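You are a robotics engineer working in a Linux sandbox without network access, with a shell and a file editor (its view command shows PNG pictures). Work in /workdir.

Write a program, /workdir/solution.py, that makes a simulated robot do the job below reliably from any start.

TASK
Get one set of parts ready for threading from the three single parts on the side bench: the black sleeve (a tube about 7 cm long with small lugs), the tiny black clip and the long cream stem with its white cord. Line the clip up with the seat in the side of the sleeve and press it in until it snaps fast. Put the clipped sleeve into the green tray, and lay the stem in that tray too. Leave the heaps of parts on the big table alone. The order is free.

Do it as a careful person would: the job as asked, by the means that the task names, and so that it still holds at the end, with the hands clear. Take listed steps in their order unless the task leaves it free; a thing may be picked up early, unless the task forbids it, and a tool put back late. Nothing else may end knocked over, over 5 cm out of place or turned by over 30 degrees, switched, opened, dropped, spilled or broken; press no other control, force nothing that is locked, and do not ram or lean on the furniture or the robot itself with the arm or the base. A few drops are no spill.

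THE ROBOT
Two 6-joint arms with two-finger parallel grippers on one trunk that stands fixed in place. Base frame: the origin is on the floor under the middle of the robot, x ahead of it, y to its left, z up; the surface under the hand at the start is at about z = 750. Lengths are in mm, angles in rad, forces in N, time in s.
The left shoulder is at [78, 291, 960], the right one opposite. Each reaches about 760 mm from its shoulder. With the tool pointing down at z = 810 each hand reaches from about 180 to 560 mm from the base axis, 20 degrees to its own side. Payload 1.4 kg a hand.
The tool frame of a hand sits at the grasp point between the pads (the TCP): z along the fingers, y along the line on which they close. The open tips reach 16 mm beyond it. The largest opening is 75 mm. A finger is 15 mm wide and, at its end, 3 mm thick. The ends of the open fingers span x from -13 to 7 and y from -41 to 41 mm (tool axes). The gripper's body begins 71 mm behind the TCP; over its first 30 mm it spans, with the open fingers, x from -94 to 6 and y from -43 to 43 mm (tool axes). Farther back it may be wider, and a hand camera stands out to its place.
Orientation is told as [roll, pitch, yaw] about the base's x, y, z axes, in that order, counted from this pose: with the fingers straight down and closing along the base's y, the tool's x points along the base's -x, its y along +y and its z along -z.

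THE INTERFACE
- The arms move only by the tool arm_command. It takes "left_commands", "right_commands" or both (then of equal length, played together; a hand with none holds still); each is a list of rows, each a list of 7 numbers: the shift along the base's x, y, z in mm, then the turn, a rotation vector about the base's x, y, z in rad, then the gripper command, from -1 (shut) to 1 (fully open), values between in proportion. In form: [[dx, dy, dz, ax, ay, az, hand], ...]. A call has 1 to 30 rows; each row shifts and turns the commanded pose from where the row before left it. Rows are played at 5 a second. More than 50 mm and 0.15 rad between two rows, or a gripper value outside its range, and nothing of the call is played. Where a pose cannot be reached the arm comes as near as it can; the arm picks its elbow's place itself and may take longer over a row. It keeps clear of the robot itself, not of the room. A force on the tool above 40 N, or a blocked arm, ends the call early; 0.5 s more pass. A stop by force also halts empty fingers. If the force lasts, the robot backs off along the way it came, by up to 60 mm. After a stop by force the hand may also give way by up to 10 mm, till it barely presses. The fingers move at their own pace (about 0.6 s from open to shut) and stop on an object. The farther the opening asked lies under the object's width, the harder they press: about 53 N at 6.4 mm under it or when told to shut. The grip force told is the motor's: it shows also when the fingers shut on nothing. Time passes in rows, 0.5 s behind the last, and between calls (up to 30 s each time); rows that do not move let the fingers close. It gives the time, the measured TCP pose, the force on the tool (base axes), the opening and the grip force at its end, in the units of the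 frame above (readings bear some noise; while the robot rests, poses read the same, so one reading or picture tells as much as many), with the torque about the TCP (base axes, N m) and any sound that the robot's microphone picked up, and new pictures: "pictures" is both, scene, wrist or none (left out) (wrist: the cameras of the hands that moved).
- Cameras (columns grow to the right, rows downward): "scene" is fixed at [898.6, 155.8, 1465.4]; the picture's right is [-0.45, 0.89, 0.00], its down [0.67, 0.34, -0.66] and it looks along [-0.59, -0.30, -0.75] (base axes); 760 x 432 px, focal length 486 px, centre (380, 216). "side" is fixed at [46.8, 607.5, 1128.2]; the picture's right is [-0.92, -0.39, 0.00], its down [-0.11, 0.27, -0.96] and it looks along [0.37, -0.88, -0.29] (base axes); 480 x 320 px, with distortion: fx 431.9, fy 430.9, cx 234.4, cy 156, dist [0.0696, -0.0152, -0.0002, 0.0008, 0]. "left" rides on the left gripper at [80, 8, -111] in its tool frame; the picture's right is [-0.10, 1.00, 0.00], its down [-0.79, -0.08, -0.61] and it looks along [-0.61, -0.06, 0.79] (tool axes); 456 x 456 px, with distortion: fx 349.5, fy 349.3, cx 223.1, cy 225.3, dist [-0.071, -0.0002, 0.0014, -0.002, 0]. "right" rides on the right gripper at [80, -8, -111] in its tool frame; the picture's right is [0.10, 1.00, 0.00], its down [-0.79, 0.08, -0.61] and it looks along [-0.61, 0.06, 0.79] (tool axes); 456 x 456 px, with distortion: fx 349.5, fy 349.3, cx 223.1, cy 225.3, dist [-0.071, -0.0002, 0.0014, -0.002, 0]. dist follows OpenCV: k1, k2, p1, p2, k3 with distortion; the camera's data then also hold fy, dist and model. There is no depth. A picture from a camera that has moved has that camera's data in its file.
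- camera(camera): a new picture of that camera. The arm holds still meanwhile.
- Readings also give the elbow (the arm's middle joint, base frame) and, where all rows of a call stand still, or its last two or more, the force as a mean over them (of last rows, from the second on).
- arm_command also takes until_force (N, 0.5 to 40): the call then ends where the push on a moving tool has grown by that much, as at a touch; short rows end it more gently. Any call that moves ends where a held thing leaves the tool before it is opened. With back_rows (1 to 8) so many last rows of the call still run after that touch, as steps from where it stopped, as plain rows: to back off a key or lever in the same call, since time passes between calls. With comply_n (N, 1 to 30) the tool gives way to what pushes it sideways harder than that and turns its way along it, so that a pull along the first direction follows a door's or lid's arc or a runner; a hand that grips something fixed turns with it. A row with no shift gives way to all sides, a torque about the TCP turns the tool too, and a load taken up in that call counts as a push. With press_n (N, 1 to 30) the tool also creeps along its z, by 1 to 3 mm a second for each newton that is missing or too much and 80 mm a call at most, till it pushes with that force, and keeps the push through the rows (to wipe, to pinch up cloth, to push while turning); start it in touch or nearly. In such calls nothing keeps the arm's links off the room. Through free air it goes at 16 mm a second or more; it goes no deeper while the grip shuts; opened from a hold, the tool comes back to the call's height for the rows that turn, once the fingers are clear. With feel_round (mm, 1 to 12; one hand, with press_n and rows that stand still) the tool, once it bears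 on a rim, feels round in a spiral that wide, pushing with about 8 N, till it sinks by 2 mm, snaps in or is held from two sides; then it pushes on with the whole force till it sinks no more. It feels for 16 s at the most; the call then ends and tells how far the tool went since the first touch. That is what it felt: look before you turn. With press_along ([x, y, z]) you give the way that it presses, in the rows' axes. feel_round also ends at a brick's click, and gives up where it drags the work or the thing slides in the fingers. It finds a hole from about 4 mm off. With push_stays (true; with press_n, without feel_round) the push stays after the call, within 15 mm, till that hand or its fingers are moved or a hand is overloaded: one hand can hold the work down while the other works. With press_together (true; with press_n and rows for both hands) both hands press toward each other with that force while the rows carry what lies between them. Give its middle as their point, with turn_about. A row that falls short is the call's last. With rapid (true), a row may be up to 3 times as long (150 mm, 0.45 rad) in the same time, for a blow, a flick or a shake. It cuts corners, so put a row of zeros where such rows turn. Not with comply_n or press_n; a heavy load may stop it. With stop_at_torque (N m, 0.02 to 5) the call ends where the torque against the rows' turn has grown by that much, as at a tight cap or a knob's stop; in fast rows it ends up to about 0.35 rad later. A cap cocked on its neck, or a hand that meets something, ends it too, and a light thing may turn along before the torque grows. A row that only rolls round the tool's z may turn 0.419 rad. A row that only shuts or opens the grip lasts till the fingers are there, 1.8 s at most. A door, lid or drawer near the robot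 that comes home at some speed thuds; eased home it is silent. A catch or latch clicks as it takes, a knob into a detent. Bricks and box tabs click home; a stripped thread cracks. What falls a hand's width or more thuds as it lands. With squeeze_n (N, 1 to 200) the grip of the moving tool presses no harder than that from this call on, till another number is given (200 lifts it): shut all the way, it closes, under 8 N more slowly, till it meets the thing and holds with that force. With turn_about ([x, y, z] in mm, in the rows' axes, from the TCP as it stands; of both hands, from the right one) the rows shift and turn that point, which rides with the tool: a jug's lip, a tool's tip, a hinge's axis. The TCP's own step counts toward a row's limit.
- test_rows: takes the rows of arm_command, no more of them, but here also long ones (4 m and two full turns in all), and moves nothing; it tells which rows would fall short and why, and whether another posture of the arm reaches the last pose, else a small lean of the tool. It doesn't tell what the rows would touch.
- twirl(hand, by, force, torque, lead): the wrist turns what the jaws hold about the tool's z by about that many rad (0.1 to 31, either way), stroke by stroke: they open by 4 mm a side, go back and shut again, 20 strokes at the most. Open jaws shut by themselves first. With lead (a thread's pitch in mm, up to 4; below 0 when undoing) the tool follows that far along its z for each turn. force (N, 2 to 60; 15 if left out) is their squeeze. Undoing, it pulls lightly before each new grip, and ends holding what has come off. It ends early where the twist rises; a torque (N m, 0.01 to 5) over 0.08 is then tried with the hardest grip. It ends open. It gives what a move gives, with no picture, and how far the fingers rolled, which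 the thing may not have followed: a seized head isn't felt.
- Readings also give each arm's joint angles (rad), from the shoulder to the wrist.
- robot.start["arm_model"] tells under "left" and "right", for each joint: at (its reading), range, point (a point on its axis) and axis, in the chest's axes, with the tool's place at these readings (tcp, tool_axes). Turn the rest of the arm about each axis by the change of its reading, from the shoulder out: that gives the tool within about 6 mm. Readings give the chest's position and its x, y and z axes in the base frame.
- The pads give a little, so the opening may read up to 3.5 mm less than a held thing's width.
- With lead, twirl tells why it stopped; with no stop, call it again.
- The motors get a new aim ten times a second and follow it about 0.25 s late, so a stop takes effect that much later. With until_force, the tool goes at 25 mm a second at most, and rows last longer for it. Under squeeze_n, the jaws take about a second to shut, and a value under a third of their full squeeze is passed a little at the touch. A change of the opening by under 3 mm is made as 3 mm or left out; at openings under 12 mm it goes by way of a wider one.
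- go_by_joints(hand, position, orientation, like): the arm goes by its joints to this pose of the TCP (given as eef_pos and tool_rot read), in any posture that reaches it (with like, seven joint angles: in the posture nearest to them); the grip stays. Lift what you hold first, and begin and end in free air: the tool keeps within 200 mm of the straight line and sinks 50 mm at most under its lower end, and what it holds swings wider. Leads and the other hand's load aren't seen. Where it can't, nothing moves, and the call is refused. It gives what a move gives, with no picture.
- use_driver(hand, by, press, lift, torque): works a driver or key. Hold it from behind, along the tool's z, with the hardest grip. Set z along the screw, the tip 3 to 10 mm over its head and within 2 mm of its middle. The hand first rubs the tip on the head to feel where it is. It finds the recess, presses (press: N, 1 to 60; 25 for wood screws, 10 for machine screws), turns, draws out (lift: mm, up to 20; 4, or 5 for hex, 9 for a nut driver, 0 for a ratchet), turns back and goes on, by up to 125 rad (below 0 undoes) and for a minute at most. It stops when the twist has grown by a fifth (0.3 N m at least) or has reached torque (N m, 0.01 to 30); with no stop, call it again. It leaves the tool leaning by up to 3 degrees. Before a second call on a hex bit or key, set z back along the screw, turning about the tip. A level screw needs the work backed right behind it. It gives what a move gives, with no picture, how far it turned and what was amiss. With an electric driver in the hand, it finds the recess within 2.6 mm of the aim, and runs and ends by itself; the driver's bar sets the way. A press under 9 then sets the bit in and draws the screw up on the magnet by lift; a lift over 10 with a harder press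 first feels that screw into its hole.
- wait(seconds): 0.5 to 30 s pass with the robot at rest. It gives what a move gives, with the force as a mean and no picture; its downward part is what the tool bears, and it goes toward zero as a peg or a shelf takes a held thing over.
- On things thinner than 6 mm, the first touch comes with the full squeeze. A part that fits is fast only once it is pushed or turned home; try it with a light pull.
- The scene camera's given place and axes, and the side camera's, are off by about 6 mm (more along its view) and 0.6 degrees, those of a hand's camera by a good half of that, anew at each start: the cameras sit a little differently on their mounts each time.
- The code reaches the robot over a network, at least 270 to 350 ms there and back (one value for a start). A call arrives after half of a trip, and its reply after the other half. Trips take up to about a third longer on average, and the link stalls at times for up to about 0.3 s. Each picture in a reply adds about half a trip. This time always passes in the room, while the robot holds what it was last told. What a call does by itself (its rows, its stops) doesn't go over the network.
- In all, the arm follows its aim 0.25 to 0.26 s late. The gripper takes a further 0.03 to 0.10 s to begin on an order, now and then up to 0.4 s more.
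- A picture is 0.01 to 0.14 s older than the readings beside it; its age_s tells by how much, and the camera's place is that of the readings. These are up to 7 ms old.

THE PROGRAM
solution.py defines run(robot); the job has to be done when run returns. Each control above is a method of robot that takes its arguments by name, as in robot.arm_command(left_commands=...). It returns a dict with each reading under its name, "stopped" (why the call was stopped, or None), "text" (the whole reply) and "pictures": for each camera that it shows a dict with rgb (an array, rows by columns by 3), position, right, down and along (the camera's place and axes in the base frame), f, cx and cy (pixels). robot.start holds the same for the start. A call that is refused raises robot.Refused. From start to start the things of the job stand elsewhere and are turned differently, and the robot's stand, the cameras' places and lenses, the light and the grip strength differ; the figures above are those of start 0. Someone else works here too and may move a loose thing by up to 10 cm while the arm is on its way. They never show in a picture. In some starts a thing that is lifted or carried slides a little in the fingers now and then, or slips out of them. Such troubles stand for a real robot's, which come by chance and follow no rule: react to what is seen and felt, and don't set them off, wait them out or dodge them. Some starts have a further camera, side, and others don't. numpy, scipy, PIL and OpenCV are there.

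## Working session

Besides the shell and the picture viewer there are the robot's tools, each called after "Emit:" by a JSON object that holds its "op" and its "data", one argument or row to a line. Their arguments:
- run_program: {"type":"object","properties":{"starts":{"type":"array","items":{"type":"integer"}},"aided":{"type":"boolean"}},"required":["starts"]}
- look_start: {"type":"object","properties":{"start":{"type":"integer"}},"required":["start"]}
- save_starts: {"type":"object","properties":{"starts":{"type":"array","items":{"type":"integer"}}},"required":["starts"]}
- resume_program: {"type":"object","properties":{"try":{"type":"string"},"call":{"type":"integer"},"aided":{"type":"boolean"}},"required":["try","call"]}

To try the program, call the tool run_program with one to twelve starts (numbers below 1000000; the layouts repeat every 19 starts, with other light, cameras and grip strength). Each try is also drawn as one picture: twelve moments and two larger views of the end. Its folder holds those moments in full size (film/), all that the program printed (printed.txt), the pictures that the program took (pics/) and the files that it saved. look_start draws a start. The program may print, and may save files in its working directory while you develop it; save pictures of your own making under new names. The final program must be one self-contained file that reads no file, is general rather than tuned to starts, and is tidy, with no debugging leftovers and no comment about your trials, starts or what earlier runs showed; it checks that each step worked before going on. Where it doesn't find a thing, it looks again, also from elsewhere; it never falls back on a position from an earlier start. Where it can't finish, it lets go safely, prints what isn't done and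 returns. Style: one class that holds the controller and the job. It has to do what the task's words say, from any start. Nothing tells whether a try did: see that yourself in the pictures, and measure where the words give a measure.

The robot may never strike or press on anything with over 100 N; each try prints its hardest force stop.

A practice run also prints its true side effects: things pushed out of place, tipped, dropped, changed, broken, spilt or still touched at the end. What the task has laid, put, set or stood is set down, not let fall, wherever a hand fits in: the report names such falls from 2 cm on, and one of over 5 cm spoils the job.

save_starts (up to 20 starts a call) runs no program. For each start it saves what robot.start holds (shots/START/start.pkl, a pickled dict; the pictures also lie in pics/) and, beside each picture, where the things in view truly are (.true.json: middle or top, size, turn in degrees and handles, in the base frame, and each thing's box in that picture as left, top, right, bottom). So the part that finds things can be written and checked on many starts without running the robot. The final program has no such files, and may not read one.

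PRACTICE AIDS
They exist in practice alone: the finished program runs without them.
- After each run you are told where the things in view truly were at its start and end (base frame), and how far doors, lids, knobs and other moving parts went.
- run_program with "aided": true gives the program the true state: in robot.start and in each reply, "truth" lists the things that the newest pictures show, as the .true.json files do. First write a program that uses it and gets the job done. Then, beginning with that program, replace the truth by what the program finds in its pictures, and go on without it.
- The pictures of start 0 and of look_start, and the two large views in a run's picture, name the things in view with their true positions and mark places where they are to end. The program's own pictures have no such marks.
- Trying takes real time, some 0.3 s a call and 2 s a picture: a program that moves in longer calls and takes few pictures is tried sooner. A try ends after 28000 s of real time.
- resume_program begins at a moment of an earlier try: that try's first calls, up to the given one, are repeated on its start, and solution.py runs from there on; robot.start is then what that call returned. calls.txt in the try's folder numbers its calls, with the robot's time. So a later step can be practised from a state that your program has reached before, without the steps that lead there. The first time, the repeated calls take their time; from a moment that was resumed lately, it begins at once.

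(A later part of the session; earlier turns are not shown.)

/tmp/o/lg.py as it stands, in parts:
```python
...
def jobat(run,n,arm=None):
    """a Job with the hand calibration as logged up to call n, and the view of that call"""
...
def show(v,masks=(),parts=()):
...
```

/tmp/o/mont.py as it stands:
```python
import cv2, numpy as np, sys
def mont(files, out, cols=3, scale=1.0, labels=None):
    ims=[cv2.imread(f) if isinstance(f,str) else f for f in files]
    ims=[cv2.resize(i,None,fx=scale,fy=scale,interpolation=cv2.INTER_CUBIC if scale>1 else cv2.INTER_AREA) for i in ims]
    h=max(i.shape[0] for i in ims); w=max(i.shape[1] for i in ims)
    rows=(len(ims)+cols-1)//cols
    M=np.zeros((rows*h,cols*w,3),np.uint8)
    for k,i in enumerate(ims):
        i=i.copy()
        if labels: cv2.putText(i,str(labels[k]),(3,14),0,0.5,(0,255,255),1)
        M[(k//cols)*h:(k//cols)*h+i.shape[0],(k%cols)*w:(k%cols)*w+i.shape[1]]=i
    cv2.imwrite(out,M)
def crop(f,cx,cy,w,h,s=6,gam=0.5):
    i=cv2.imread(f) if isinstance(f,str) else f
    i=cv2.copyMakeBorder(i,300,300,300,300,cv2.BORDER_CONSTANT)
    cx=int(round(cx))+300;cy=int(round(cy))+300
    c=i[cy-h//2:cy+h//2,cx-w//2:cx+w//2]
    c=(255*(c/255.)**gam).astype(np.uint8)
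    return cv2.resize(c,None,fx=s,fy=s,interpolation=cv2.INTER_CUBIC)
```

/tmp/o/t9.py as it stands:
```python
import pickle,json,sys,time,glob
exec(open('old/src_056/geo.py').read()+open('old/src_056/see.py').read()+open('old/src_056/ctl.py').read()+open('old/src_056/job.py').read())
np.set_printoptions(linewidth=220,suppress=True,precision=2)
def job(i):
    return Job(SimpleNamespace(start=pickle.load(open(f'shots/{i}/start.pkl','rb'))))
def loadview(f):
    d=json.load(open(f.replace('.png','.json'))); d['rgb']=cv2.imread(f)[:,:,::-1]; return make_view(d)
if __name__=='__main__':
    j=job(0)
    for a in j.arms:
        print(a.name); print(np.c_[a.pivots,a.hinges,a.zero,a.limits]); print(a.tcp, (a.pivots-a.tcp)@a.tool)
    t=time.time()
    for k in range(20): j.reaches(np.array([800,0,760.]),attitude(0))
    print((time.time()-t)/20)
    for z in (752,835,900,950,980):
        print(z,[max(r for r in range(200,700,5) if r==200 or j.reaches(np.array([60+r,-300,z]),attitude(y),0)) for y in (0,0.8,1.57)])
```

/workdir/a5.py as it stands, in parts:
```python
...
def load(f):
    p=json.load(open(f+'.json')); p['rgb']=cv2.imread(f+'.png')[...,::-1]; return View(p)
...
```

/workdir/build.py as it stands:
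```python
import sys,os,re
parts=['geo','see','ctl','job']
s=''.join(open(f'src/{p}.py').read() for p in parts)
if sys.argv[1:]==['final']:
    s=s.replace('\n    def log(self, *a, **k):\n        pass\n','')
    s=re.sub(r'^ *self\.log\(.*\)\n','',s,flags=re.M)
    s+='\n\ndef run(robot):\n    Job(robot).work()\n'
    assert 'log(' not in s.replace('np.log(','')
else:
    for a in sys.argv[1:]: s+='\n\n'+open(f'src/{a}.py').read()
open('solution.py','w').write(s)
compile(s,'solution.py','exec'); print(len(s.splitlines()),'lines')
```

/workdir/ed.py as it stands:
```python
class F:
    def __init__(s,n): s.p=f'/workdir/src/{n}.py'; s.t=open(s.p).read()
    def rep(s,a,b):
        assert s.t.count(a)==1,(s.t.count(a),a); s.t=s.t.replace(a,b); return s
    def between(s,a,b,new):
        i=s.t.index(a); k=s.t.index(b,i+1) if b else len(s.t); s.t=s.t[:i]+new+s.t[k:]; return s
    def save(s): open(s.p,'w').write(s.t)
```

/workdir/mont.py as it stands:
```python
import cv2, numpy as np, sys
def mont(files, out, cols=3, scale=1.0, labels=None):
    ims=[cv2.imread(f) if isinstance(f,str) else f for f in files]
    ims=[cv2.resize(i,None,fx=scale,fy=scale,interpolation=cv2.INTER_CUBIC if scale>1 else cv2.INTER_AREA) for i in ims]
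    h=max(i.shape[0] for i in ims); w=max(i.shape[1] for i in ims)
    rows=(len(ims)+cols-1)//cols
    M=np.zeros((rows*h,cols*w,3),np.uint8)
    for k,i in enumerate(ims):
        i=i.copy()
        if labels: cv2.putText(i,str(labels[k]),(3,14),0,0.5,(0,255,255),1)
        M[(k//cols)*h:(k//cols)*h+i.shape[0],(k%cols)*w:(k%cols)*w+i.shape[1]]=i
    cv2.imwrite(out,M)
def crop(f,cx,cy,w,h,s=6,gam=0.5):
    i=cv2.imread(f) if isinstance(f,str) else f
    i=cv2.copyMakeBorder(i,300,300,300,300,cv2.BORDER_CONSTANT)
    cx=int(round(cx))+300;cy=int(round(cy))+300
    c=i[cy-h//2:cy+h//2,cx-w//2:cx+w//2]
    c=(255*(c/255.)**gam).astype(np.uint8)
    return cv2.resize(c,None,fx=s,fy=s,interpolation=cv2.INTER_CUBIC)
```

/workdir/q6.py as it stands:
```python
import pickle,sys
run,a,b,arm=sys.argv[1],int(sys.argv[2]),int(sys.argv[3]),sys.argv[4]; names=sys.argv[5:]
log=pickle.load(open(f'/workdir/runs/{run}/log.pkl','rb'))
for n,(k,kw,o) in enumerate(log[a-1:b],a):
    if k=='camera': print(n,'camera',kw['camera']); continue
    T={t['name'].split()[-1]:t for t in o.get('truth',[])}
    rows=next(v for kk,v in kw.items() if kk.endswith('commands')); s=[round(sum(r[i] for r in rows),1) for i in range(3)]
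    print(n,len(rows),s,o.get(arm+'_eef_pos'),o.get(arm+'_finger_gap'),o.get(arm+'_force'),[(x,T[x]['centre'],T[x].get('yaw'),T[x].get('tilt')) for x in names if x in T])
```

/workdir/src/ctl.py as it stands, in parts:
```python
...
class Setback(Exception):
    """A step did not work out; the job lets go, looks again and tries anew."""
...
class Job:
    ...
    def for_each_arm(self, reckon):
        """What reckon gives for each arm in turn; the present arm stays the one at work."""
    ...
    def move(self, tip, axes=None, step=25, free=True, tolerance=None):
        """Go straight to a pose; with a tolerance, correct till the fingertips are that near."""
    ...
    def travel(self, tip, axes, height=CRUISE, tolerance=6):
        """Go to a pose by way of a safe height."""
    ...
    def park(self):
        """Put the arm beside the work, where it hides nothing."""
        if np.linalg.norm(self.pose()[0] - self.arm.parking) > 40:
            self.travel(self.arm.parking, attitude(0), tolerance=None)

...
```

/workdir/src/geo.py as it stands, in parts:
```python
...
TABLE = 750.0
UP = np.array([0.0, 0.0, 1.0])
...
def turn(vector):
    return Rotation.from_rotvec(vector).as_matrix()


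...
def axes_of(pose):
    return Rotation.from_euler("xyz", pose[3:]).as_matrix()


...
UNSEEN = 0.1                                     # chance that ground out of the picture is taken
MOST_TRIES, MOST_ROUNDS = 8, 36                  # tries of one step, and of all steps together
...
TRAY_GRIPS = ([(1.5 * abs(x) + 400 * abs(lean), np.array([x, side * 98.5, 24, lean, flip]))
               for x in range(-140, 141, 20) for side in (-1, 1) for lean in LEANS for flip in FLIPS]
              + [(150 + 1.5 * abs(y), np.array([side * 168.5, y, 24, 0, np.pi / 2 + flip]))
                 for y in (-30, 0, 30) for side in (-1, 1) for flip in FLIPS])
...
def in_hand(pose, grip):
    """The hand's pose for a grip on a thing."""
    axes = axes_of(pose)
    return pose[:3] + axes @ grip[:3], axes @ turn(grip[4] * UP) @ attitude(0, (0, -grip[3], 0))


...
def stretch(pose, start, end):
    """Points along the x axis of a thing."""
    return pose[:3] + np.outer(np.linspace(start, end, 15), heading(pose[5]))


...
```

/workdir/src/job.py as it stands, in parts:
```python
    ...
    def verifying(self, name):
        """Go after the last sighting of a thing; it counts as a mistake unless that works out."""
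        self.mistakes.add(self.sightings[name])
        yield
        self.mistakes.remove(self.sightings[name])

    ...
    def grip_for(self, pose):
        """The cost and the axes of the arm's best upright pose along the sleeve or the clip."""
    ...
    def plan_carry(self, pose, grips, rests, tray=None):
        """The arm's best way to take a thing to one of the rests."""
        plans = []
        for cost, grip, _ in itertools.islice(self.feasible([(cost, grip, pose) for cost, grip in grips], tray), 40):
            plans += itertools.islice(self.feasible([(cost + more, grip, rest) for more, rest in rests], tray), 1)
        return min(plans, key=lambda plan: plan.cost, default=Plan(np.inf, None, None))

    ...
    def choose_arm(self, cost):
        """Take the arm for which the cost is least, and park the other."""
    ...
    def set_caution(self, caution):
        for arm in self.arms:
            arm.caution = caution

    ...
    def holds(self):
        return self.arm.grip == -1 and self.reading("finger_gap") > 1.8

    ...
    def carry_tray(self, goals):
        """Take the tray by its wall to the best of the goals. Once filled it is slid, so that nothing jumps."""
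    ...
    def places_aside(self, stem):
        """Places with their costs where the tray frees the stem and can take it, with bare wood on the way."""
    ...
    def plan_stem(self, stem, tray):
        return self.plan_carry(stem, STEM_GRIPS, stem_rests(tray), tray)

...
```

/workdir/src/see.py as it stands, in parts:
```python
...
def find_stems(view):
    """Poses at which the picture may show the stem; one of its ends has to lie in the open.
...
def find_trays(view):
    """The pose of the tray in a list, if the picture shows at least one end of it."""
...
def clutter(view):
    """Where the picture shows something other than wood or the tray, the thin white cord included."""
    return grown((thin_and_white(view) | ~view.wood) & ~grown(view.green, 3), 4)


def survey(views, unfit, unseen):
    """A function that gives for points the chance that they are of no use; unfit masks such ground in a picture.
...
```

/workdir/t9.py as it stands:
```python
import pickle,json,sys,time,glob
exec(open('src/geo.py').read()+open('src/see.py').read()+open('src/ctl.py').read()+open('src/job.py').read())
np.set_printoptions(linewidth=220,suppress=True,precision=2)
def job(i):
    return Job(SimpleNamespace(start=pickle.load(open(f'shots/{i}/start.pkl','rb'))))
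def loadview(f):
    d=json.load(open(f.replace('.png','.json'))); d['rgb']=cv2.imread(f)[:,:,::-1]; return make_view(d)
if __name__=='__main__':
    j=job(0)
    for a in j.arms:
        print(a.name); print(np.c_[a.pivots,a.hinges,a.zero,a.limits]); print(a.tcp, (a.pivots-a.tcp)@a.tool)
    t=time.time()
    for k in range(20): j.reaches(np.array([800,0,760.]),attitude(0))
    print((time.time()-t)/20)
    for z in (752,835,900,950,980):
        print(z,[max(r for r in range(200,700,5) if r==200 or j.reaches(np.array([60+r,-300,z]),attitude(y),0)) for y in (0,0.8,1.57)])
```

Emit:
{"op": "run_program", "data": {
  "starts": [250,177,238,284,285,287,288,289,290,291,292,293],
  "aided": true
}}

```text
start 250: the program ran to its end; ended at 291 s after 191 calls; force stops 0; side effects: none; picture: runs/075_start250/film.png
truly, at the start (base frame, mm): spare black sleeve middle [334.0, 154.0, 758.0], turned 30.0 degrees; green tray middle [525.0, -123.0, 776.0], turned 2.0 degrees; spare stem middle [389.0, -24.0, 754.0], turned 10.0 degrees; stem's tied cord middle [289.0, -141.0, 752.0]; loose clip middle [280.0, 120.0, 752.0], turned 180.0 degrees
truly, at the end (base frame, mm): spare black sleeve middle [549.0, -58.0, 762.0], turned -86.0 degrees; green tray middle [521.0, -130.0, 772.0], turned 1.0 degrees; spare stem middle [492.0, -134.0, 759.0], turned 89.0 degrees; stem's tied cord middle [531.0, -215.0, 756.0]; white tip middle [493.0, -19.0, 757.0], turned to -1.2 degrees (shut 0.0, open 90.0)
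truly, parts that move: white tip turns from 0 (shut) to 90 (open) degrees: -1.2 at the start, -86.7 to -1.2 on the way, -1.2 at the end
  [150] heard: snap
Done.

start 177: the program ran to its end; ended at 379 s after 240 calls; force stops 0; side effects: none; picture: runs/075_start177/film.png
truly, at the start (base frame, mm): spare black sleeve middle [256.0, -53.0, 758.0], turned 83.0 degrees; green tray middle [520.0, -176.0, 776.0], turned 3.0 degrees; spare stem middle [383.0, -76.0, 754.0], turned 7.0 degrees; loose clip middle [280.0, 70.0, 752.0], turned 180.0 degrees; stem's tied cord middle [245.0, -162.0, 760.0]
truly, at the end (base frame, mm): spare black sleeve middle [550.0, -256.0, 762.0], turned 93.0 degrees; green tray middle [525.0, -182.0, 772.0], turned 2.0 degrees; spare stem middle [501.0, -166.0, 758.0], turned 91.0 degrees; stem's tied cord middle [486.0, -283.0, 760.0]; loose clip middle [550.0, -254.0, 771.0], turned -87.0 degrees
truly, parts that move: white tip turns from 0 (shut) to 90 (open) degrees: -21.6 at the start, -21.6 to 65.5 on the way, 65.3 at the end
  [51] stopped in row 10 (right hand): the held thing left the tool; the commanded pose is now the measured one
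Setback: stopped in row 10 (right hand): the held thing left the tool; the commanded pose is now the measured one.
   at [51]
Setback: neither arm can reach.
   at [111]
Setback: neither arm can reach.
   at [119]
  [198] heard: snap
Done.

start 238: the program ran to its end; ended at 323 s after 205 calls; force stops 0; side effects: none; picture: runs/075_start238/film.png
truly, at the start (base frame, mm): spare black sleeve middle [265.0, -5.0, 758.0], turned 52.0 degrees; green tray middle [525.0, -173.0, 776.0], turned 2.0 degrees; spare stem middle [389.0, -74.0, 754.0], turned 10.0 degrees; stem's tied cord middle [289.0, -191.0, 752.0]; loose clip middle [280.0, 70.0, 752.0], turned 180.0 degrees
truly, at the end (base frame, mm): spare black sleeve middle [542.0, -240.0, 762.0], turned 91.0 degrees; green tray middle [521.0, -176.0, 772.0], turned 0.0 degrees; spare stem middle [488.0, -173.0, 759.0], turned -88.0 degrees; white tip middle [491.0, -287.0, 757.0], turned to -1.2 degrees (shut 0.0, open 90.0); loose clip middle [542.0, -238.0, 771.0], turned -89.0 degrees; stem's tied cord middle [474.0, -100.0, 756.0]
truly, parts that move: white tip turns from 0 (shut) to 90 (open) degrees: -1.2 at the start, -85.9 to -1 on the way, -1.2 at the end
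  [166] heard: snap
Done.

start 284: the program ran to its end; ended at 369 s after 230 calls; force stops 0; side effects: none; picture: runs/075_start284/film.png
truly, at the start (base frame, mm): spare black sleeve middle [427.0, 92.0, 758.0], turned -139.0 degrees; green tray middle [525.0, -173.0, 776.0], turned 2.0 degrees; spare stem middle [389.0, -74.0, 754.0], turned 10.0 degrees; stem's tied cord middle [289.0, -191.0, 752.0]; loose clip middle [280.0, 70.0, 752.0], turned 180.0 degrees
truly, at the end (base frame, mm): spare black sleeve middle [553.0, -129.0, 762.0], turned -86.0 degrees; green tray middle [522.0, -179.0, 772.0], turned 1.0 degrees; spare stem middle [494.0, -175.0, 759.0], turned 93.0 degrees; stem's tied cord middle [539.0, -264.0, 756.0]; white tip middle [489.0, -61.0, 757.0], turned to -1.2 degrees (shut 0.0, open 90.0); loose clip middle [553.0, -131.0, 771.0], turned -86.0 degrees
truly, parts that move: white tip turns from 0 (shut) to 90 (open) degrees: -2.2 at the start, -90 to -1.2 on the way, -1.2 at the end
  [22] stopped in row 9 (right hand): the held thing left the tool; the commanded pose is now the measured one
Setback: stopped in row 9 (right hand): the held thing left the tool; the commanded pose is now the measured one.
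   at [22]
  [28] MOVED tray [513.0, -219.0, 776.0] [545.0, -207.0, 776.0]
  [29] MOVED tray [545.0, -207.0, 776.0] [595.0, -187.0, 774.0]
Setback: the tray has been moved.
   at [31]
  [49] stopped in row 9 (right hand): the held thing left the tool; the commanded pose is now the measured one
Setback: stopped in row 9 (right hand): the held thing left the tool; the commanded pose is now the measured one.
   at [49]
  [185] heard: snap
Done.

start 285: the program ran to its end; ended at 226 s after 151 calls; force stops 0; side effects: none; picture: runs/075_start285/film.png
truly, at the start (base frame, mm): spare black sleeve middle [294.0, -32.0, 758.0], turned -39.0 degrees; green tray middle [575.0, -173.0, 776.0], turned 2.0 degrees; spare stem middle [439.0, -74.0, 754.0], turned 10.0 degrees; loose clip middle [330.0, 70.0, 752.0], turned 180.0 degrees; stem's tied cord middle [339.0, -191.0, 752.0]
truly, at the end (base frame, mm): spare black sleeve middle [534.0, -232.0, 766.0], turned -86.0 degrees; green tray middle [573.0, -174.0, 776.0], turned 1.0 degrees; spare stem middle [439.0, -74.0, 754.0], turned 10.0 degrees; stem's tied cord middle [339.0, -191.0, 752.0]; loose clip middle [534.0, -234.0, 775.0], turned 94.0 degrees
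Setback: neither arm can reach.
   at [4]
Setback: neither arm can reach.
   at [9]
Setback: neither arm can reach.
   at [13]
Setback: neither arm can reach.
   at [17]
Setback: neither arm can reach.
   at [21]
Setback: neither arm can reach.
   at [25]
Setback: neither arm can reach.
   at [29]
Setback: neither arm can reach.
   at [33]
  [112] heard: snap
Not done: the stem is not in the tray.

start 287: the program ran to its end; ended at 297 s after 194 calls; force stops 0; side effects: none; picture: runs/075_start287/film.png
truly, at the start (base frame, mm): spare black sleeve middle [418.0, 144.0, 758.0], turned -70.0 degrees; green tray middle [525.0, -123.0, 776.0], turned 2.0 degrees; spare stem middle [389.0, -24.0, 754.0], turned 10.0 degrees; stem's tied cord middle [289.0, -141.0, 752.0]
truly, at the end (base frame, mm): spare black sleeve middle [552.0, -59.0, 762.0], turned -90.0 degrees; green tray middle [521.0, -127.0, 772.0], turned 2.0 degrees; spare stem middle [494.0, -138.0, 759.0], turned 91.0 degrees; stem's tied cord middle [540.0, -205.0, 756.0]; white tip middle [492.0, -23.0, 757.0], turned to -1.2 degrees (shut 0.0, open 90.0); loose clip middle [552.0, -61.0, 771.0], turned 90.0 degrees
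truly, parts that move: white tip turns from 0 (shut) to 90 (open) degrees: -1.2 at the start, -81.1 to -1.2 on the way, -1.2 at the end
  [157] heard: snap
Done.

start 288: the program ran to its end; ended at 335 s after 217 calls; force stops 0; side effects: none; picture: runs/075_start288/film.png
truly, at the start (base frame, mm): spare black sleeve middle [334.0, 154.0, 758.0], turned 30.0 degrees; green tray middle [525.0, -123.0, 776.0], turned 2.0 degrees; spare stem middle [389.0, -24.0, 754.0], turned 10.0 degrees; stem's tied cord middle [289.0, -141.0, 752.0]; loose clip middle [280.0, 120.0, 752.0], turned 180.0 degrees
truly, at the end (base frame, mm): spare black sleeve middle [551.0, -82.0, 762.0], turned 94.0 degrees; green tray middle [522.0, -128.0, 772.0], turned 1.0 degrees; spare stem middle [497.0, -138.0, 759.0], turned 90.0 degrees; stem's tied cord middle [544.0, -220.0, 756.0]; loose clip middle [551.0, -80.0, 771.0], turned -85.0 degrees; white tip middle [496.0, -23.0, 757.0], turned to -1.2 degrees (shut 0.0, open 90.0)
truly, parts that move: white tip turns from 0 (shut) to 90 (open) degrees: -1.2 at the start, -86.7 to -1.2 on the way, -1.2 at the end
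  [155] heard: snap
  [167] right hand out of reach, approached as far as the arm can: row 3 (row 3: joint 4 at its end (1 is at the shoulder); short by 6.0 mm and 0.0 rad)
Setback: the right arm fell short.
   at [167]
  [169] right hand out of reach, approached as far as the arm can: row 1 (row 1: joint 4 at its end (1 is at the shoulder); short by 12.0 mm and 0.0 rad)
Done.

start 289: the program ran to its end; ended at 316 s after 207 calls; force stops 0; side effects: none; picture: runs/075_start289/film.png
truly, at the start (base frame, mm): spare black sleeve middle [432.0, 133.0, 758.0], turned 14.0 degrees; green tray middle [575.0, -123.0, 776.0], turned 2.0 degrees; spare stem middle [439.0, -24.0, 754.0], turned 10.0 degrees; stem's tied cord middle [339.0, -141.0, 752.0]; loose clip middle [330.0, 120.0, 752.0], turned 180.0 degrees
truly, at the end (base frame, mm): spare black sleeve middle [633.0, -57.0, 762.0], turned -91.0 degrees; green tray middle [582.0, -134.0, 772.0], turned 1.0 degrees; spare stem middle [554.0, -133.0, 759.0], turned 91.0 degrees; stem's tied cord middle [594.0, -216.0, 756.0]
truly, parts that move: white tip turns from 0 (shut) to 90 (open) degrees: -1.2 at the start, -87.8 to -1.2 on the way, -1.2 at the end
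  [67] MOVED stem [546.0, -221.0, 771.0] [547.0, -221.0, 759.0]
  [168] heard: snap
Done.

start 290: the program ran to its end; ended at 326 s after 219 calls; force stops 0; side effects: none; picture: runs/075_start290/film.png
truly, at the start (base frame, mm): spare black sleeve middle [394.0, 142.0, 758.0], turned -62.0 degrees; green tray middle [525.0, -173.0, 776.0], turned 2.0 degrees; spare stem middle [389.0, -74.0, 754.0], turned 10.0 degrees; stem's tied cord middle [289.0, -191.0, 752.0]; loose clip middle [280.0, 70.0, 752.0], turned 180.0 degrees
truly, at the end (base frame, mm): spare black sleeve middle [579.0, -117.0, 762.0], turned -91.0 degrees; green tray middle [527.0, -182.0, 772.0], turned 1.0 degrees; spare stem middle [495.0, -191.0, 759.0], turned 90.0 degrees; stem's tied cord middle [537.0, -278.0, 756.0]; white tip middle [495.0, -77.0, 757.0], turned to -1.2 degrees (shut 0.0, open 90.0)
truly, parts that move: white tip turns from 0 (shut) to 90 (open) degrees: -1.2 at the start, -80.3 to -1.2 on the way, -1.2 at the end
  [163] heard: snap
Setback: the sleeve is out of reach.
   at [178]
Setback: the sleeve is out of reach.
   at [184]
Done.

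start 291: the program ran to its end; ended at 319 s after 195 calls; force stops 0; side effects: none; picture: runs/075_start291/film.png
truly, at the start (base frame, mm): spare black sleeve middle [256.0, -53.0, 758.0], turned 83.0 degrees; green tray middle [520.0, -176.0, 776.0], turned 3.0 degrees; spare stem middle [383.0, -76.0, 754.0], turned 7.0 degrees; stem's tied cord middle [245.0, -162.0, 760.0]; loose clip middle [280.0, 70.0, 752.0], turned 180.0 degrees
truly, at the end (base frame, mm): spare black sleeve middle [544.0, -247.0, 762.0], turned 94.0 degrees; green tray middle [517.0, -188.0, 772.0], turned 3.0 degrees; spare stem middle [486.0, -202.0, 758.0], turned -86.0 degrees; white tip middle [482.0, -310.0, 757.0], turned to -65.0 degrees (shut 0.0, open 90.0); stem's tied cord middle [461.0, -120.0, 755.0]; loose clip middle [544.0, -245.0, 771.0], turned 93.0 degrees
truly, parts that move: white tip turns from 0 (shut) to 90 (open) degrees: 0.6 at the start, -65.1 to 1.7 on the way, -65 at the end
  [153] heard: snap
Done.

start 292: the program ran to its end; ended at 395 s after 233 calls; force stops 0; side effects: none; picture: runs/075_start292/film.png
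truly, at the start (base frame, mm): spare black sleeve middle [367.0, -20.0, 758.0], turned -142.0 degrees; green tray middle [623.0, 125.0, 776.0], turned 92.0 degrees; spare stem middle [524.0, -11.0, 754.0], turned 100.0 degrees; loose clip middle [380.0, -120.0, 752.0], turned -90.0 degrees; stem's tied cord middle [641.0, -111.0, 752.0]
truly, at the end (base frame, mm): spare black sleeve middle [555.0, 114.0, 762.0], turned 2.0 degrees; green tray middle [625.0, 134.0, 772.0], turned 91.0 degrees; spare stem middle [613.0, 163.0, 759.0], turned -179.0 degrees; white tip middle [498.0, 162.0, 757.0], turned to -1.2 degrees (shut 0.0, open 90.0); loose clip middle [557.0, 114.0, 771.0], turned 2.0 degrees
truly, parts that move: white tip turns from 0 (shut) to 90 (open) degrees: -1.2 at the start, -70.1 to -0.4 on the way, -1.2 at the end
  [21] stopped in row 2 (left hand): the held thing left the tool; the commanded pose is now the measured one
Setback: stopped in row 2 (left hand): the held thing left the tool; the commanded pose is now the measured one.
   at [21]
  [190] heard: snap
Done.

start 293: the program ran to its end; ended at 304 s after 202 calls; force stops 0; side effects: none; picture: runs/075_start293/film.png
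truly, at the start (base frame, mm): spare black sleeve middle [400.0, 204.0, 758.0], turned 168.0 degrees; green tray middle [575.0, -73.0, 776.0], turned 2.0 degrees; spare stem middle [439.0, 26.0, 754.0], turned 10.0 degrees; stem's tied cord middle [339.0, -91.0, 752.0]; loose clip middle [330.0, 170.0, 752.0], turned 180.0 degrees
truly, at the end (base frame, mm): spare black sleeve middle [623.0, 3.0, 762.0], turned 97.0 degrees; green tray middle [576.0, -78.0, 772.0], turned 2.0 degrees; spare stem middle [548.0, -86.0, 759.0], turned 92.0 degrees; stem's tied cord middle [566.0, -158.0, 758.0]
truly, parts that move: white tip turns from 0 (shut) to 90 (open) degrees: -1.2 at the start, -87.4 to -1.2 on the way, -1.2 at the end
  [162] heard: snap
  [195] MOVED clip [609.0, 5.0, 774.0] [623.0, 5.0, 771.0]
Done.
```

```bash
cd /workdir; head -12 runs/075_start285/more.txt | cut -c1-200; grep -B4 -A3 SETBACK runs/075_start177/more.txt | cut -c1-200;  grep -B4 -A3 SETBACK runs/075_start290/more.txt | cut -c1-200; cat > t58.py <<'EOF'
from lg import *
run='075_start285'
j,v=jobat(run,3); tray=find_trays(v)[0]; drop=tray[2]-TABLE; tray[2]=TABLE
v=jobat(run,4)[1]; v.eye=v.eye-drop*UP; j.tray=tray; j.views=[v]
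st=find_stems(v); print(tray,drop,st)
goals=j.places_aside(st[0]); print([(c,(g-tray)[:2].round()) for c,g in goals])
for c,g in goals: print([p for p in j.for_each_arm(lambda: j.plan_stem(st[0],g).cost)], j.for_each_arm(lambda: j.plan_carry(tray,TRAY_GRIPS,[(0,g)]).cost))
f=survey([v],clutter,UNSEEN); P=np.array([[(x,y,750) for y in np.linspace(400,-600,432)] for x in np.linspace(1000,100,432)])
top=cv2.cvtColor((255*(1-f(P))).astype(np.uint8),cv2.COLOR_GRAY2BGR)
cv2.imwrite('v/b.png',np.hstack([show(v,[clutter(v)],[[stretch(st[0],0,200)+[[0,0,0]]*np.ones((15,1)),]][:0]),top]))
EOF
python3 t58.py
```

```text
[3] r search tray 0 [ 574.6 -157.1  742.     0.     0.     1.6]
[3] r left the stem is not in the tray the clip is not fast in the sleeve the sleeve is not in the tray
[4] r search stem 0 [ 739.  -383.2  753.5    0.     0.     0.6]
[4] SETBACK neither arm can reach
[8] r search tray 0 [ 579.  -154.1  745.9    0.     0.     1.6]
[8] r left the stem is not in the tray the clip is not fast in the sleeve the sleeve is not in the tray
[9] r search stem 0 [ 744.4 -380.7  753.5    0.     0.     0.6]
[9] SETBACK neither arm can reach
[12] r search tray 0 [ 580.1 -153.7  749.     0.     0.     1.6]
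[12] r left the stem is not in the tray the clip is not fast in the sleeve the sleeve is not in the tray
[13] r search stem 0 [ 745.6 -380.1  753.5    0.     0.     0.6]
[13] SETBACK neither arm can reach
[37] l search stem 1 [ 278.9 -125.3  753.5    0.     0.     0.1]
[42] r tray [ 0.  98.5 24.   0.   0. ] [-1.6 -0.2  0.   0.   0.  -0. ] [   0. -140.    0.    0.    0.    0.]
[47] r clasp tray 2.7 [ 460.5 -166.5  775.5]
  [51] stopped in row 10 (right hand): the held thing left the tool; the commanded pose is now the measured one
[51] SETBACK stopped in row 10 (right hand): the held thing left the tool; the commanded pose is now the measured one
[55] r search tray 0 [ 552.3 -227.1  754.1    0.     0.     1.7]
[55] r left the stem is not in the tray the tray is not back in its place the clip is not fast in the sleeve the sleeve is not in the tray
[58] l search stem 1 [ 289.3 -117.   753.5    0.     0.     0.8]
--
[109] r search tray 0 [ 519.6 -176.2  749.4    0.     0.     1.6]
[109] r left the clip is not fast in the sleeve the sleeve is not in the tray
[110] r search clip 0 [628.7 170.8 752.5   0.    0.   -2.6]
[111] r search sleeve 0 [238.1 -68.1 758.4   0.    0.    1.5]
[111] SETBACK neither arm can reach
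[115] r search tray 0 [ 519.6 -176.2  750.     0.     0.     1.6]
[115] r left the clip is not fast in the sleeve the sleeve is not in the tray
[116] r search clip 0 [620.1 158.8 752.5   0.    0.   -2.5]
[119] l search sleeve 1 [245.8 -82.1 758.4   0.    0.    1.5]
[119] SETBACK neither arm can reach
[122] l search tray 0 [ 519.7 -176.2  750.     0.     0.     1.6]
[122] l left the clip is not fast in the sleeve the sleeve is not in the tray
[123] l search clip 0 [238.4 -72.6 752.5   0.    0.    2.9]
[168] l left the sleeve is not in the tray
[169] l search sleeve 0 [387.9 141.7 758.4   0.    0.    2. ]
[176] r hand [[-1.26  0.75  1.96] [-0.59 -0.23  1.83] [-1.26  0.25 -0.87]] [ 0.7   1.99 -4.25] [-0.09  0.    0.  ] 0.94
[178] r recognise sleeve [393.8 154.8 761.7] [ -0.9   0.  294.4] 1.43
[178] SETBACK the sleeve is out of reach
[181] r search tray 0 [ 514.7 -187.9  750.1    0.     0.     1.6]
[181] r left the sleeve is not in the tray
[182] r search sleeve 0 [387.9 141.7 758.4   0.    0.    2. ]
[184] r recognise sleeve [393.  155.5 760.4] [ -1.4   0.  295.2] 1.73
[184] SETBACK the sleeve is out of reach
[187] r search tray 0 [ 514.7 -187.9  750.     0.     0.     1.6]
[187] r left the sleeve is not in the tray
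[188] r search sleeve 0 [387.9 141.7 758.4   0.    0.    2. ]
[ 574.61 -157.07  750.      0.      0.      1.58] -8.044213052731038 [array([ 738.99, -383.25,  753.5 ,    0.  ,    0.  ,    0.63])]
[(np.float64(inf), array([0., 0.])), (np.float64(inf), array([  0., -20.])), (np.float64(inf), array([  0., -40.])), (np.float64(inf), array([  0., -60.])), (np.float64(inf), array([-20., -20.])), (np.float64(inf), array([-20.,   0.]))]
[inf, inf] [np.float64(1375.0298314979866), np.float64(958.6229025952791)]
[inf, inf] [np.float64(1393.5840838922406), np.float64(952.111838634079)]
[inf, inf] [np.float64(1446.6474080347775), np.float64(946.4296626840089)]
[inf, inf] [np.float64(1502.6343290617078), np.float64(941.6119665099916)]
[inf, inf] [np.float64(1366.8978162161907), np.float64(933.4979859348141)]
[inf, inf] [np.float64(1356.5870270230305), np.float64(940.2919195196747)]
```

View /workdir/v/b.png

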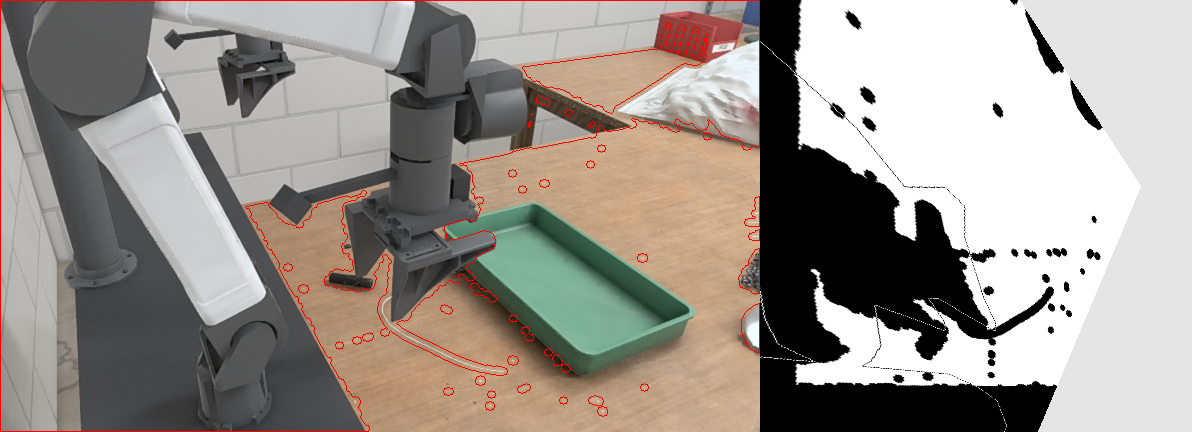

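```bash
cd /workdir && cat > e75.py <<'EOF'
from ed import F
j=F('job')
j.between('    def choose_arm(self, cost):','    def set_caution(','''    def choose_arm(self, name, cost):
        """Take the arm for which the cost is least, and park the other. A thing that none reaches is doubted."""
        costs = self.for_each_arm(cost)
        best = int(np.argmin(costs))
        if np.isinf(costs[best]):
            self.mistakes.add(self.sightings[name])
            self.set_caution(-5)
            raise Setback(f"neither arm can reach the {name}")
        self.arm = self.arms[1 - best]
        self.park()
        self.arm = self.arms[best]

''')
j.rep('''    def carry_tray(self, goals):
        """Take the tray by its wall to the best of the goals. Once filled it is slid, so that nothing jumps."""
        self.choose_arm(lambda:''','''    def carry_tray(self, goals, sake):
        """For the sake of the named thing, take the tray by its wall to the best of the goals.

        Once filled it is slid, so that nothing jumps.
        """
        self.choose_arm(sake, lambda:''')
j.rep("return self.carry_tray(self.places_aside(stem))",'return self.carry_tray(self.places_aside(stem), "stem")')
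j.rep("self.choose_arm(lambda: self.plan_stem(",'self.choose_arm("stem", lambda: self.plan_stem(')
j.rep("for short in (0, 15)])",'for short in (0, 15)], "tray")')
j.rep('''        with self.verifying("clip"):
            self.choose_arm(lambda: max(''','''        self.choose_arm("clip", lambda: max(''')
j.rep("self.choose_arm(lambda: self.grip_for(sleeve)[0])",'self.choose_arm("sleeve", lambda: self.grip_for(sleeve)[0])')
j.rep("self.choose_arm(lambda: self.plan_carry(sleeve,",'self.choose_arm("sleeve", lambda: self.plan_carry(sleeve,')
j.save()
g=F('geo'); g.rep("MOST_TRIES, MOST_ROUNDS = 8, 36  ","MOST_TRIES, MOST_ROUNDS = 12, 48 "); g.save()
EOF
python3 e75.py && python3 build.py dev x6; grep "stem plan\|walls" runs/075_start289/more.txt runs/074_start278/more.txt; python3 q6.py 075_start289 60 69 right stem cord tray | cut -c1-250;  python3 q6.py 074_start278 64 73 right stem cord tray | cut -c1-250
```

```text
1596 lines
runs/075_start289/more.txt:[42] r stem plan [50.  0. -3.  0.  0.]
runs/075_start289/more.txt:[59] r walls [ 6.7 -0.9  0.   0.   0.   0. ]
runs/075_start289/more.txt:[194] l walls [ 18.1 -20.3   0.    0.    0.    0. ]
runs/074_start278/more.txt:[43] r stem plan [50.   0.  -3.   0.2  0. ]
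runs/074_start278/more.txt:[63] r walls [ 9.9 10.1  0.   0.   0.   0. ]
runs/074_start278/more.txt:[195] l walls [  1.4 -14.6   0.    0.    0.    0. ]
60 4 [7.7, -0.7, -31.9] [539.3, -254.6, 789.1] 5.0 [-8.0, -1.2, 0.2] [('stem', [541.0, -208.0, 778.0], 91.0, 92), ('cord', [581.0, -301.0, 759.0], None, None), ('tray', [576.0, -222.0, 772.0], 2.0, 0)]
61 camera scene
62 2 [1.4, -12.0, -4.8] [542.0, -266.4, 778.7] 5.0 [-0.6, 1.0, -0.4] [('stem', [543.0, -219.0, 769.0], 91.0, 91), ('cord', [585.0, -303.0, 756.0], None, None), ('tray', [576.0, -222.0, 772.0], 2.0, 0)]
63 1 [-1.3, -0.2, 5.6] [537.8, -267.4, 776.8] 5.0 [9.6, 1.7, -2.0] [('stem', [538.0, -221.0, 766.0], 91.0, 91), ('cord', [584.0, -304.0, 756.0], None, None), ('tray', [576.0, -222.0, 772.0], 2.0, 0)]
64 2 [2.9, 0.8, 7.5] [538.1, -267.5, 783.1] 5.0 [-2.9, 0.7, -1.8] [('stem', [539.0, -221.0, 773.0], 91.0, 91), ('cord', [584.0, -304.0, 757.0], None, None), ('tray', [576.0, -222.0, 772.0], 2.0, 0)]
65 5 [0.0, 0.0, -18.8] [544.7, -266.9, 779.2] 5.0 [-4.3, -0.1, 1.0] [('stem', [546.0, -220.0, 770.0], 91.0, 89), ('cord', [587.0, -304.0, 756.0], None, None), ('tray', [576.0, -222.0, 772.0], 2.0, 0)]
66 2 [6.6, 0.6, 14.9] [545.3, -267.7, 781.7] 5.0 [4.5, 0.8, -1.5] [('stem', [546.0, -221.0, 771.0], 91.0, 89), ('cord', [587.0, -304.0, 757.0], None, None), ('tray', [576.0, -222.0, 772.0], 2.0, 0)]
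67 4 [0.0, 0.0, 0.0] [545.3, -267.7, 781.7] 25.9 [1.2, 0.7, -1.3] [('stem', [547.0, -221.0, 759.0], 92.0, 90), ('cord', [588.0, -304.0, 756.0], None, None), ('tray', [576.0, -222.0, 772.0], 2.0, 0)]
68 5 [0.3, 2.0, 26.2] [546.0, -267.0, 805.4] 25.9 [-7.8, -1.0, -1.6] [('stem', [547.0, -221.0, 759.0], 92.0, 90), ('cord', [588.0, -304.0, 756.0], None, None), ('tray', [576.0, -222.0, 772.0], 2.0, 0)]
69 1 [-5.3, 0.4, 19.7] [542.0, -266.4, 825.6] 25.9 [1.9, 0.0, -2.2] [('stem', [547.0, -221.0, 759.0], 92.0, 90), ('cord', [588.0, -304.0, 756.0], None, None), ('tray', [576.0, -222.0, 772.0], 2.0, 0)]
64 4 [11.9, 10.4, -32.1] [532.5, -197.6, 791.2] 4.8 [5.0, 0.9, 0.0] [('stem', [530.0, -151.0, 779.0], 91.0, 90), ('cord', [569.0, -241.0, 760.0], None, None), ('tray', [557.0, -173.0, 772.0], 2.0, 0)]
65 camera scene
66 2 [-1.3, -8.1, -6.1] [534.2, -200.8, 784.5] 4.8 [4.8, 0.7, 2.4] [('stem', [531.0, -151.0, 775.0], 92.0, 90), ('cord', [572.0, -241.0, 758.0], None, None), ('tray', [557.0, -173.0, 772.0], 2.0, 0)]
67 1 [-3.0, -4.9, 0.6] [527.1, -206.6, 778.1] 4.8 [4.9, 2.4, -1.8] [('stem', [524.0, -157.0, 768.0], 91.0, 91), ('cord', [571.0, -242.0, 756.0], None, None), ('tray', [557.0, -173.0, 772.0], 2.0, 0)]
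68 2 [4.1, 0.9, 7.0] [529.1, -206.5, 782.9] 4.8 [5.6, 1.1, -1.6] [('stem', [526.0, -157.0, 773.0], 91.0, 91), ('cord', [571.0, -242.0, 757.0], None, None), ('tray', [557.0, -173.0, 772.0], 2.0, 0)]
69 5 [0.0, 0.0, -17.8] [534.2, -205.2, 778.3] 4.8 [-0.1, -0.2, 1.4] [('stem', [531.0, -156.0, 769.0], 91.0, 89), ('cord', [573.0, -242.0, 756.0], None, None), ('tray', [557.0, -173.0, 772.0], 2.0, 0)]
70 2 [5.1, 1.3, 13.2] [535.4, -205.9, 780.3] 4.8 [8.4, 2.5, -1.3] [('stem', [532.0, -157.0, 770.0], 91.0, 89), ('cord', [573.0, -243.0, 757.0], None, None), ('tray', [557.0, -173.0, 772.0], 2.0, 0)]
71 4 [0.0, 0.0, 0.0] [535.7, -205.4, 780.2] 26.0 [2.9, 0.5, 0.0] [('stem', [524.0, -162.0, 759.0], 85.0, 90), ('cord', [564.0, -244.0, 756.0], None, None), ('tray', [557.0, -173.0, 772.0], 2.0, 0)]
72 5 [2.4, 4.3, 31.8] [535.8, -204.3, 805.3] 26.0 [1.5, 0.0, -2.3] [('stem', [524.0, -162.0, 759.0], 85.0, 90), ('cord', [564.0, -244.0, 756.0], None, None), ('tray', [557.0, -173.0, 772.0], 2.0, 0)]
73 2 [-4.6, -1.4, 24.8] [531.9, -205.4, 831.4] 26.0 [-2.0, -1.7, -3.1] [('stem', [524.0, -162.0, 759.0], 85.0, 90), ('cord', [564.0, -244.0, 756.0], None, None), ('tray', [557.0, -173.0, 772.0], 2.0, 0)]
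```

```bash
cd /workdir && cat > e76.py <<'EOF'
from ed import F
c=F('ctl')
c.rep('''    def touch_down(self, floor):''','''    def descend(self, tip, axes, tolerance=5):
        """Come to just over a place. The last move is downward, so that friction is not taken for a touch."""
        self.move(tip + 18 * UP, axes, step=8, tolerance=tolerance)
        self.move(tip + 4 * UP, axes, step=5)

    def touch_down(self, floor):''')
c.save()
j=F('job')
j.rep("        self.move(tip + 14 * UP, axes, step=8, tolerance=5)\n        if not self.holds():","        self.descend(tip, axes)\n        if not self.holds():")
j.rep("self.travel(tip + 14 * UP, axes, tip[2] + 25 if","self.travel(tip + 18 * UP, axes, tip[2] + 25 if")
j.rep('''        tip, axes = tip - aside * axes_of(seen)[:, 1], turn(askew * UP) @ axes
        self.move(tip + 17 * UP, axes, step=8, tolerance=5)
''','''        self.descend(tip - aside * axes_of(seen)[:, 1], turn(askew * UP) @ axes)
''')
j.rep('''        tip, axes = in_hand(seen * (1, 1, 1, 0, 0, 1), grip)
        self.move(tip + 18 * UP, axes, step=8, tolerance=3)
        self.move(tip + 4 * UP, axes, step=5)
''','''        self.descend(*in_hand(seen * (1, 1, 1, 0, 0, 1), grip), tolerance=3)
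''')
j.save()
EOF
python3 e76.py && python3 build.py dev x6; cat > t59.py <<'EOF'
"""how far do things fall when the fingers open?"""
import pickle,glob,numpy as np,sys
out={'stem':[],'sleeve':[],'tray':[]}
for f in sorted(sum((glob.glob(f'runs/{r}_*/log.pkl') for r in sys.argv[1:]),[])):
    log=[c for c in pickle.load(open(f,'rb'))]; prev=None; T={}
    for n,(k,kw,o) in enumerate(log,1):
        N={t['name'].split()[-1]:t for t in o.get('truth',[])}
        if k=='arm_command':
            arm='left' if 'left_commands' in kw else 'right'; g=kw[arm+'_commands'][-1][6]
            if prev==(arm,-1) and g>-1:
                name={0:'tray',1:'stem',2:'clip',3:'sleeve'}[int(np.digitize(gap,[3.8,5.6,10]))]
                if name in out and name in N and name in T: out[name].append((T[name]['centre'][2]-N[name]['centre'][2],f.split('/')[1],n))
            prev=(arm,g); gap=o[arm+'_finger_gap']
        T.update(N)
for k,v in out.items(): v.sort(reverse=True); print(k,len(v),'median',np.median([x[0] for x in v]),v[:5])
EOF
python3 t59.py 065 068 069 070 071 074 075
```

```text
1598 lines
stem 90 median 0.0 [(13.0, '065_start183', 74), (12.0, '075_start289', 67), (11.0, '074_start278', 71), (10.0, '071_start270', 66), (10.0, '065_start200', 83)]
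sleeve 90 median 3.0 [(7.0, '065_start183', 211), (6.0, '075_start290', 212), (6.0, '071_start271', 212), (6.0, '070_start252', 205), (6.0, '069_start286', 194)]
tray 163 median 1.0 [(7.0, '071_start265', 26), (6.0, '075_start291', 29), (6.0, '074_start279', 26), (6.0, '068_start219', 25), (6.0, '065_start188', 29)]
```

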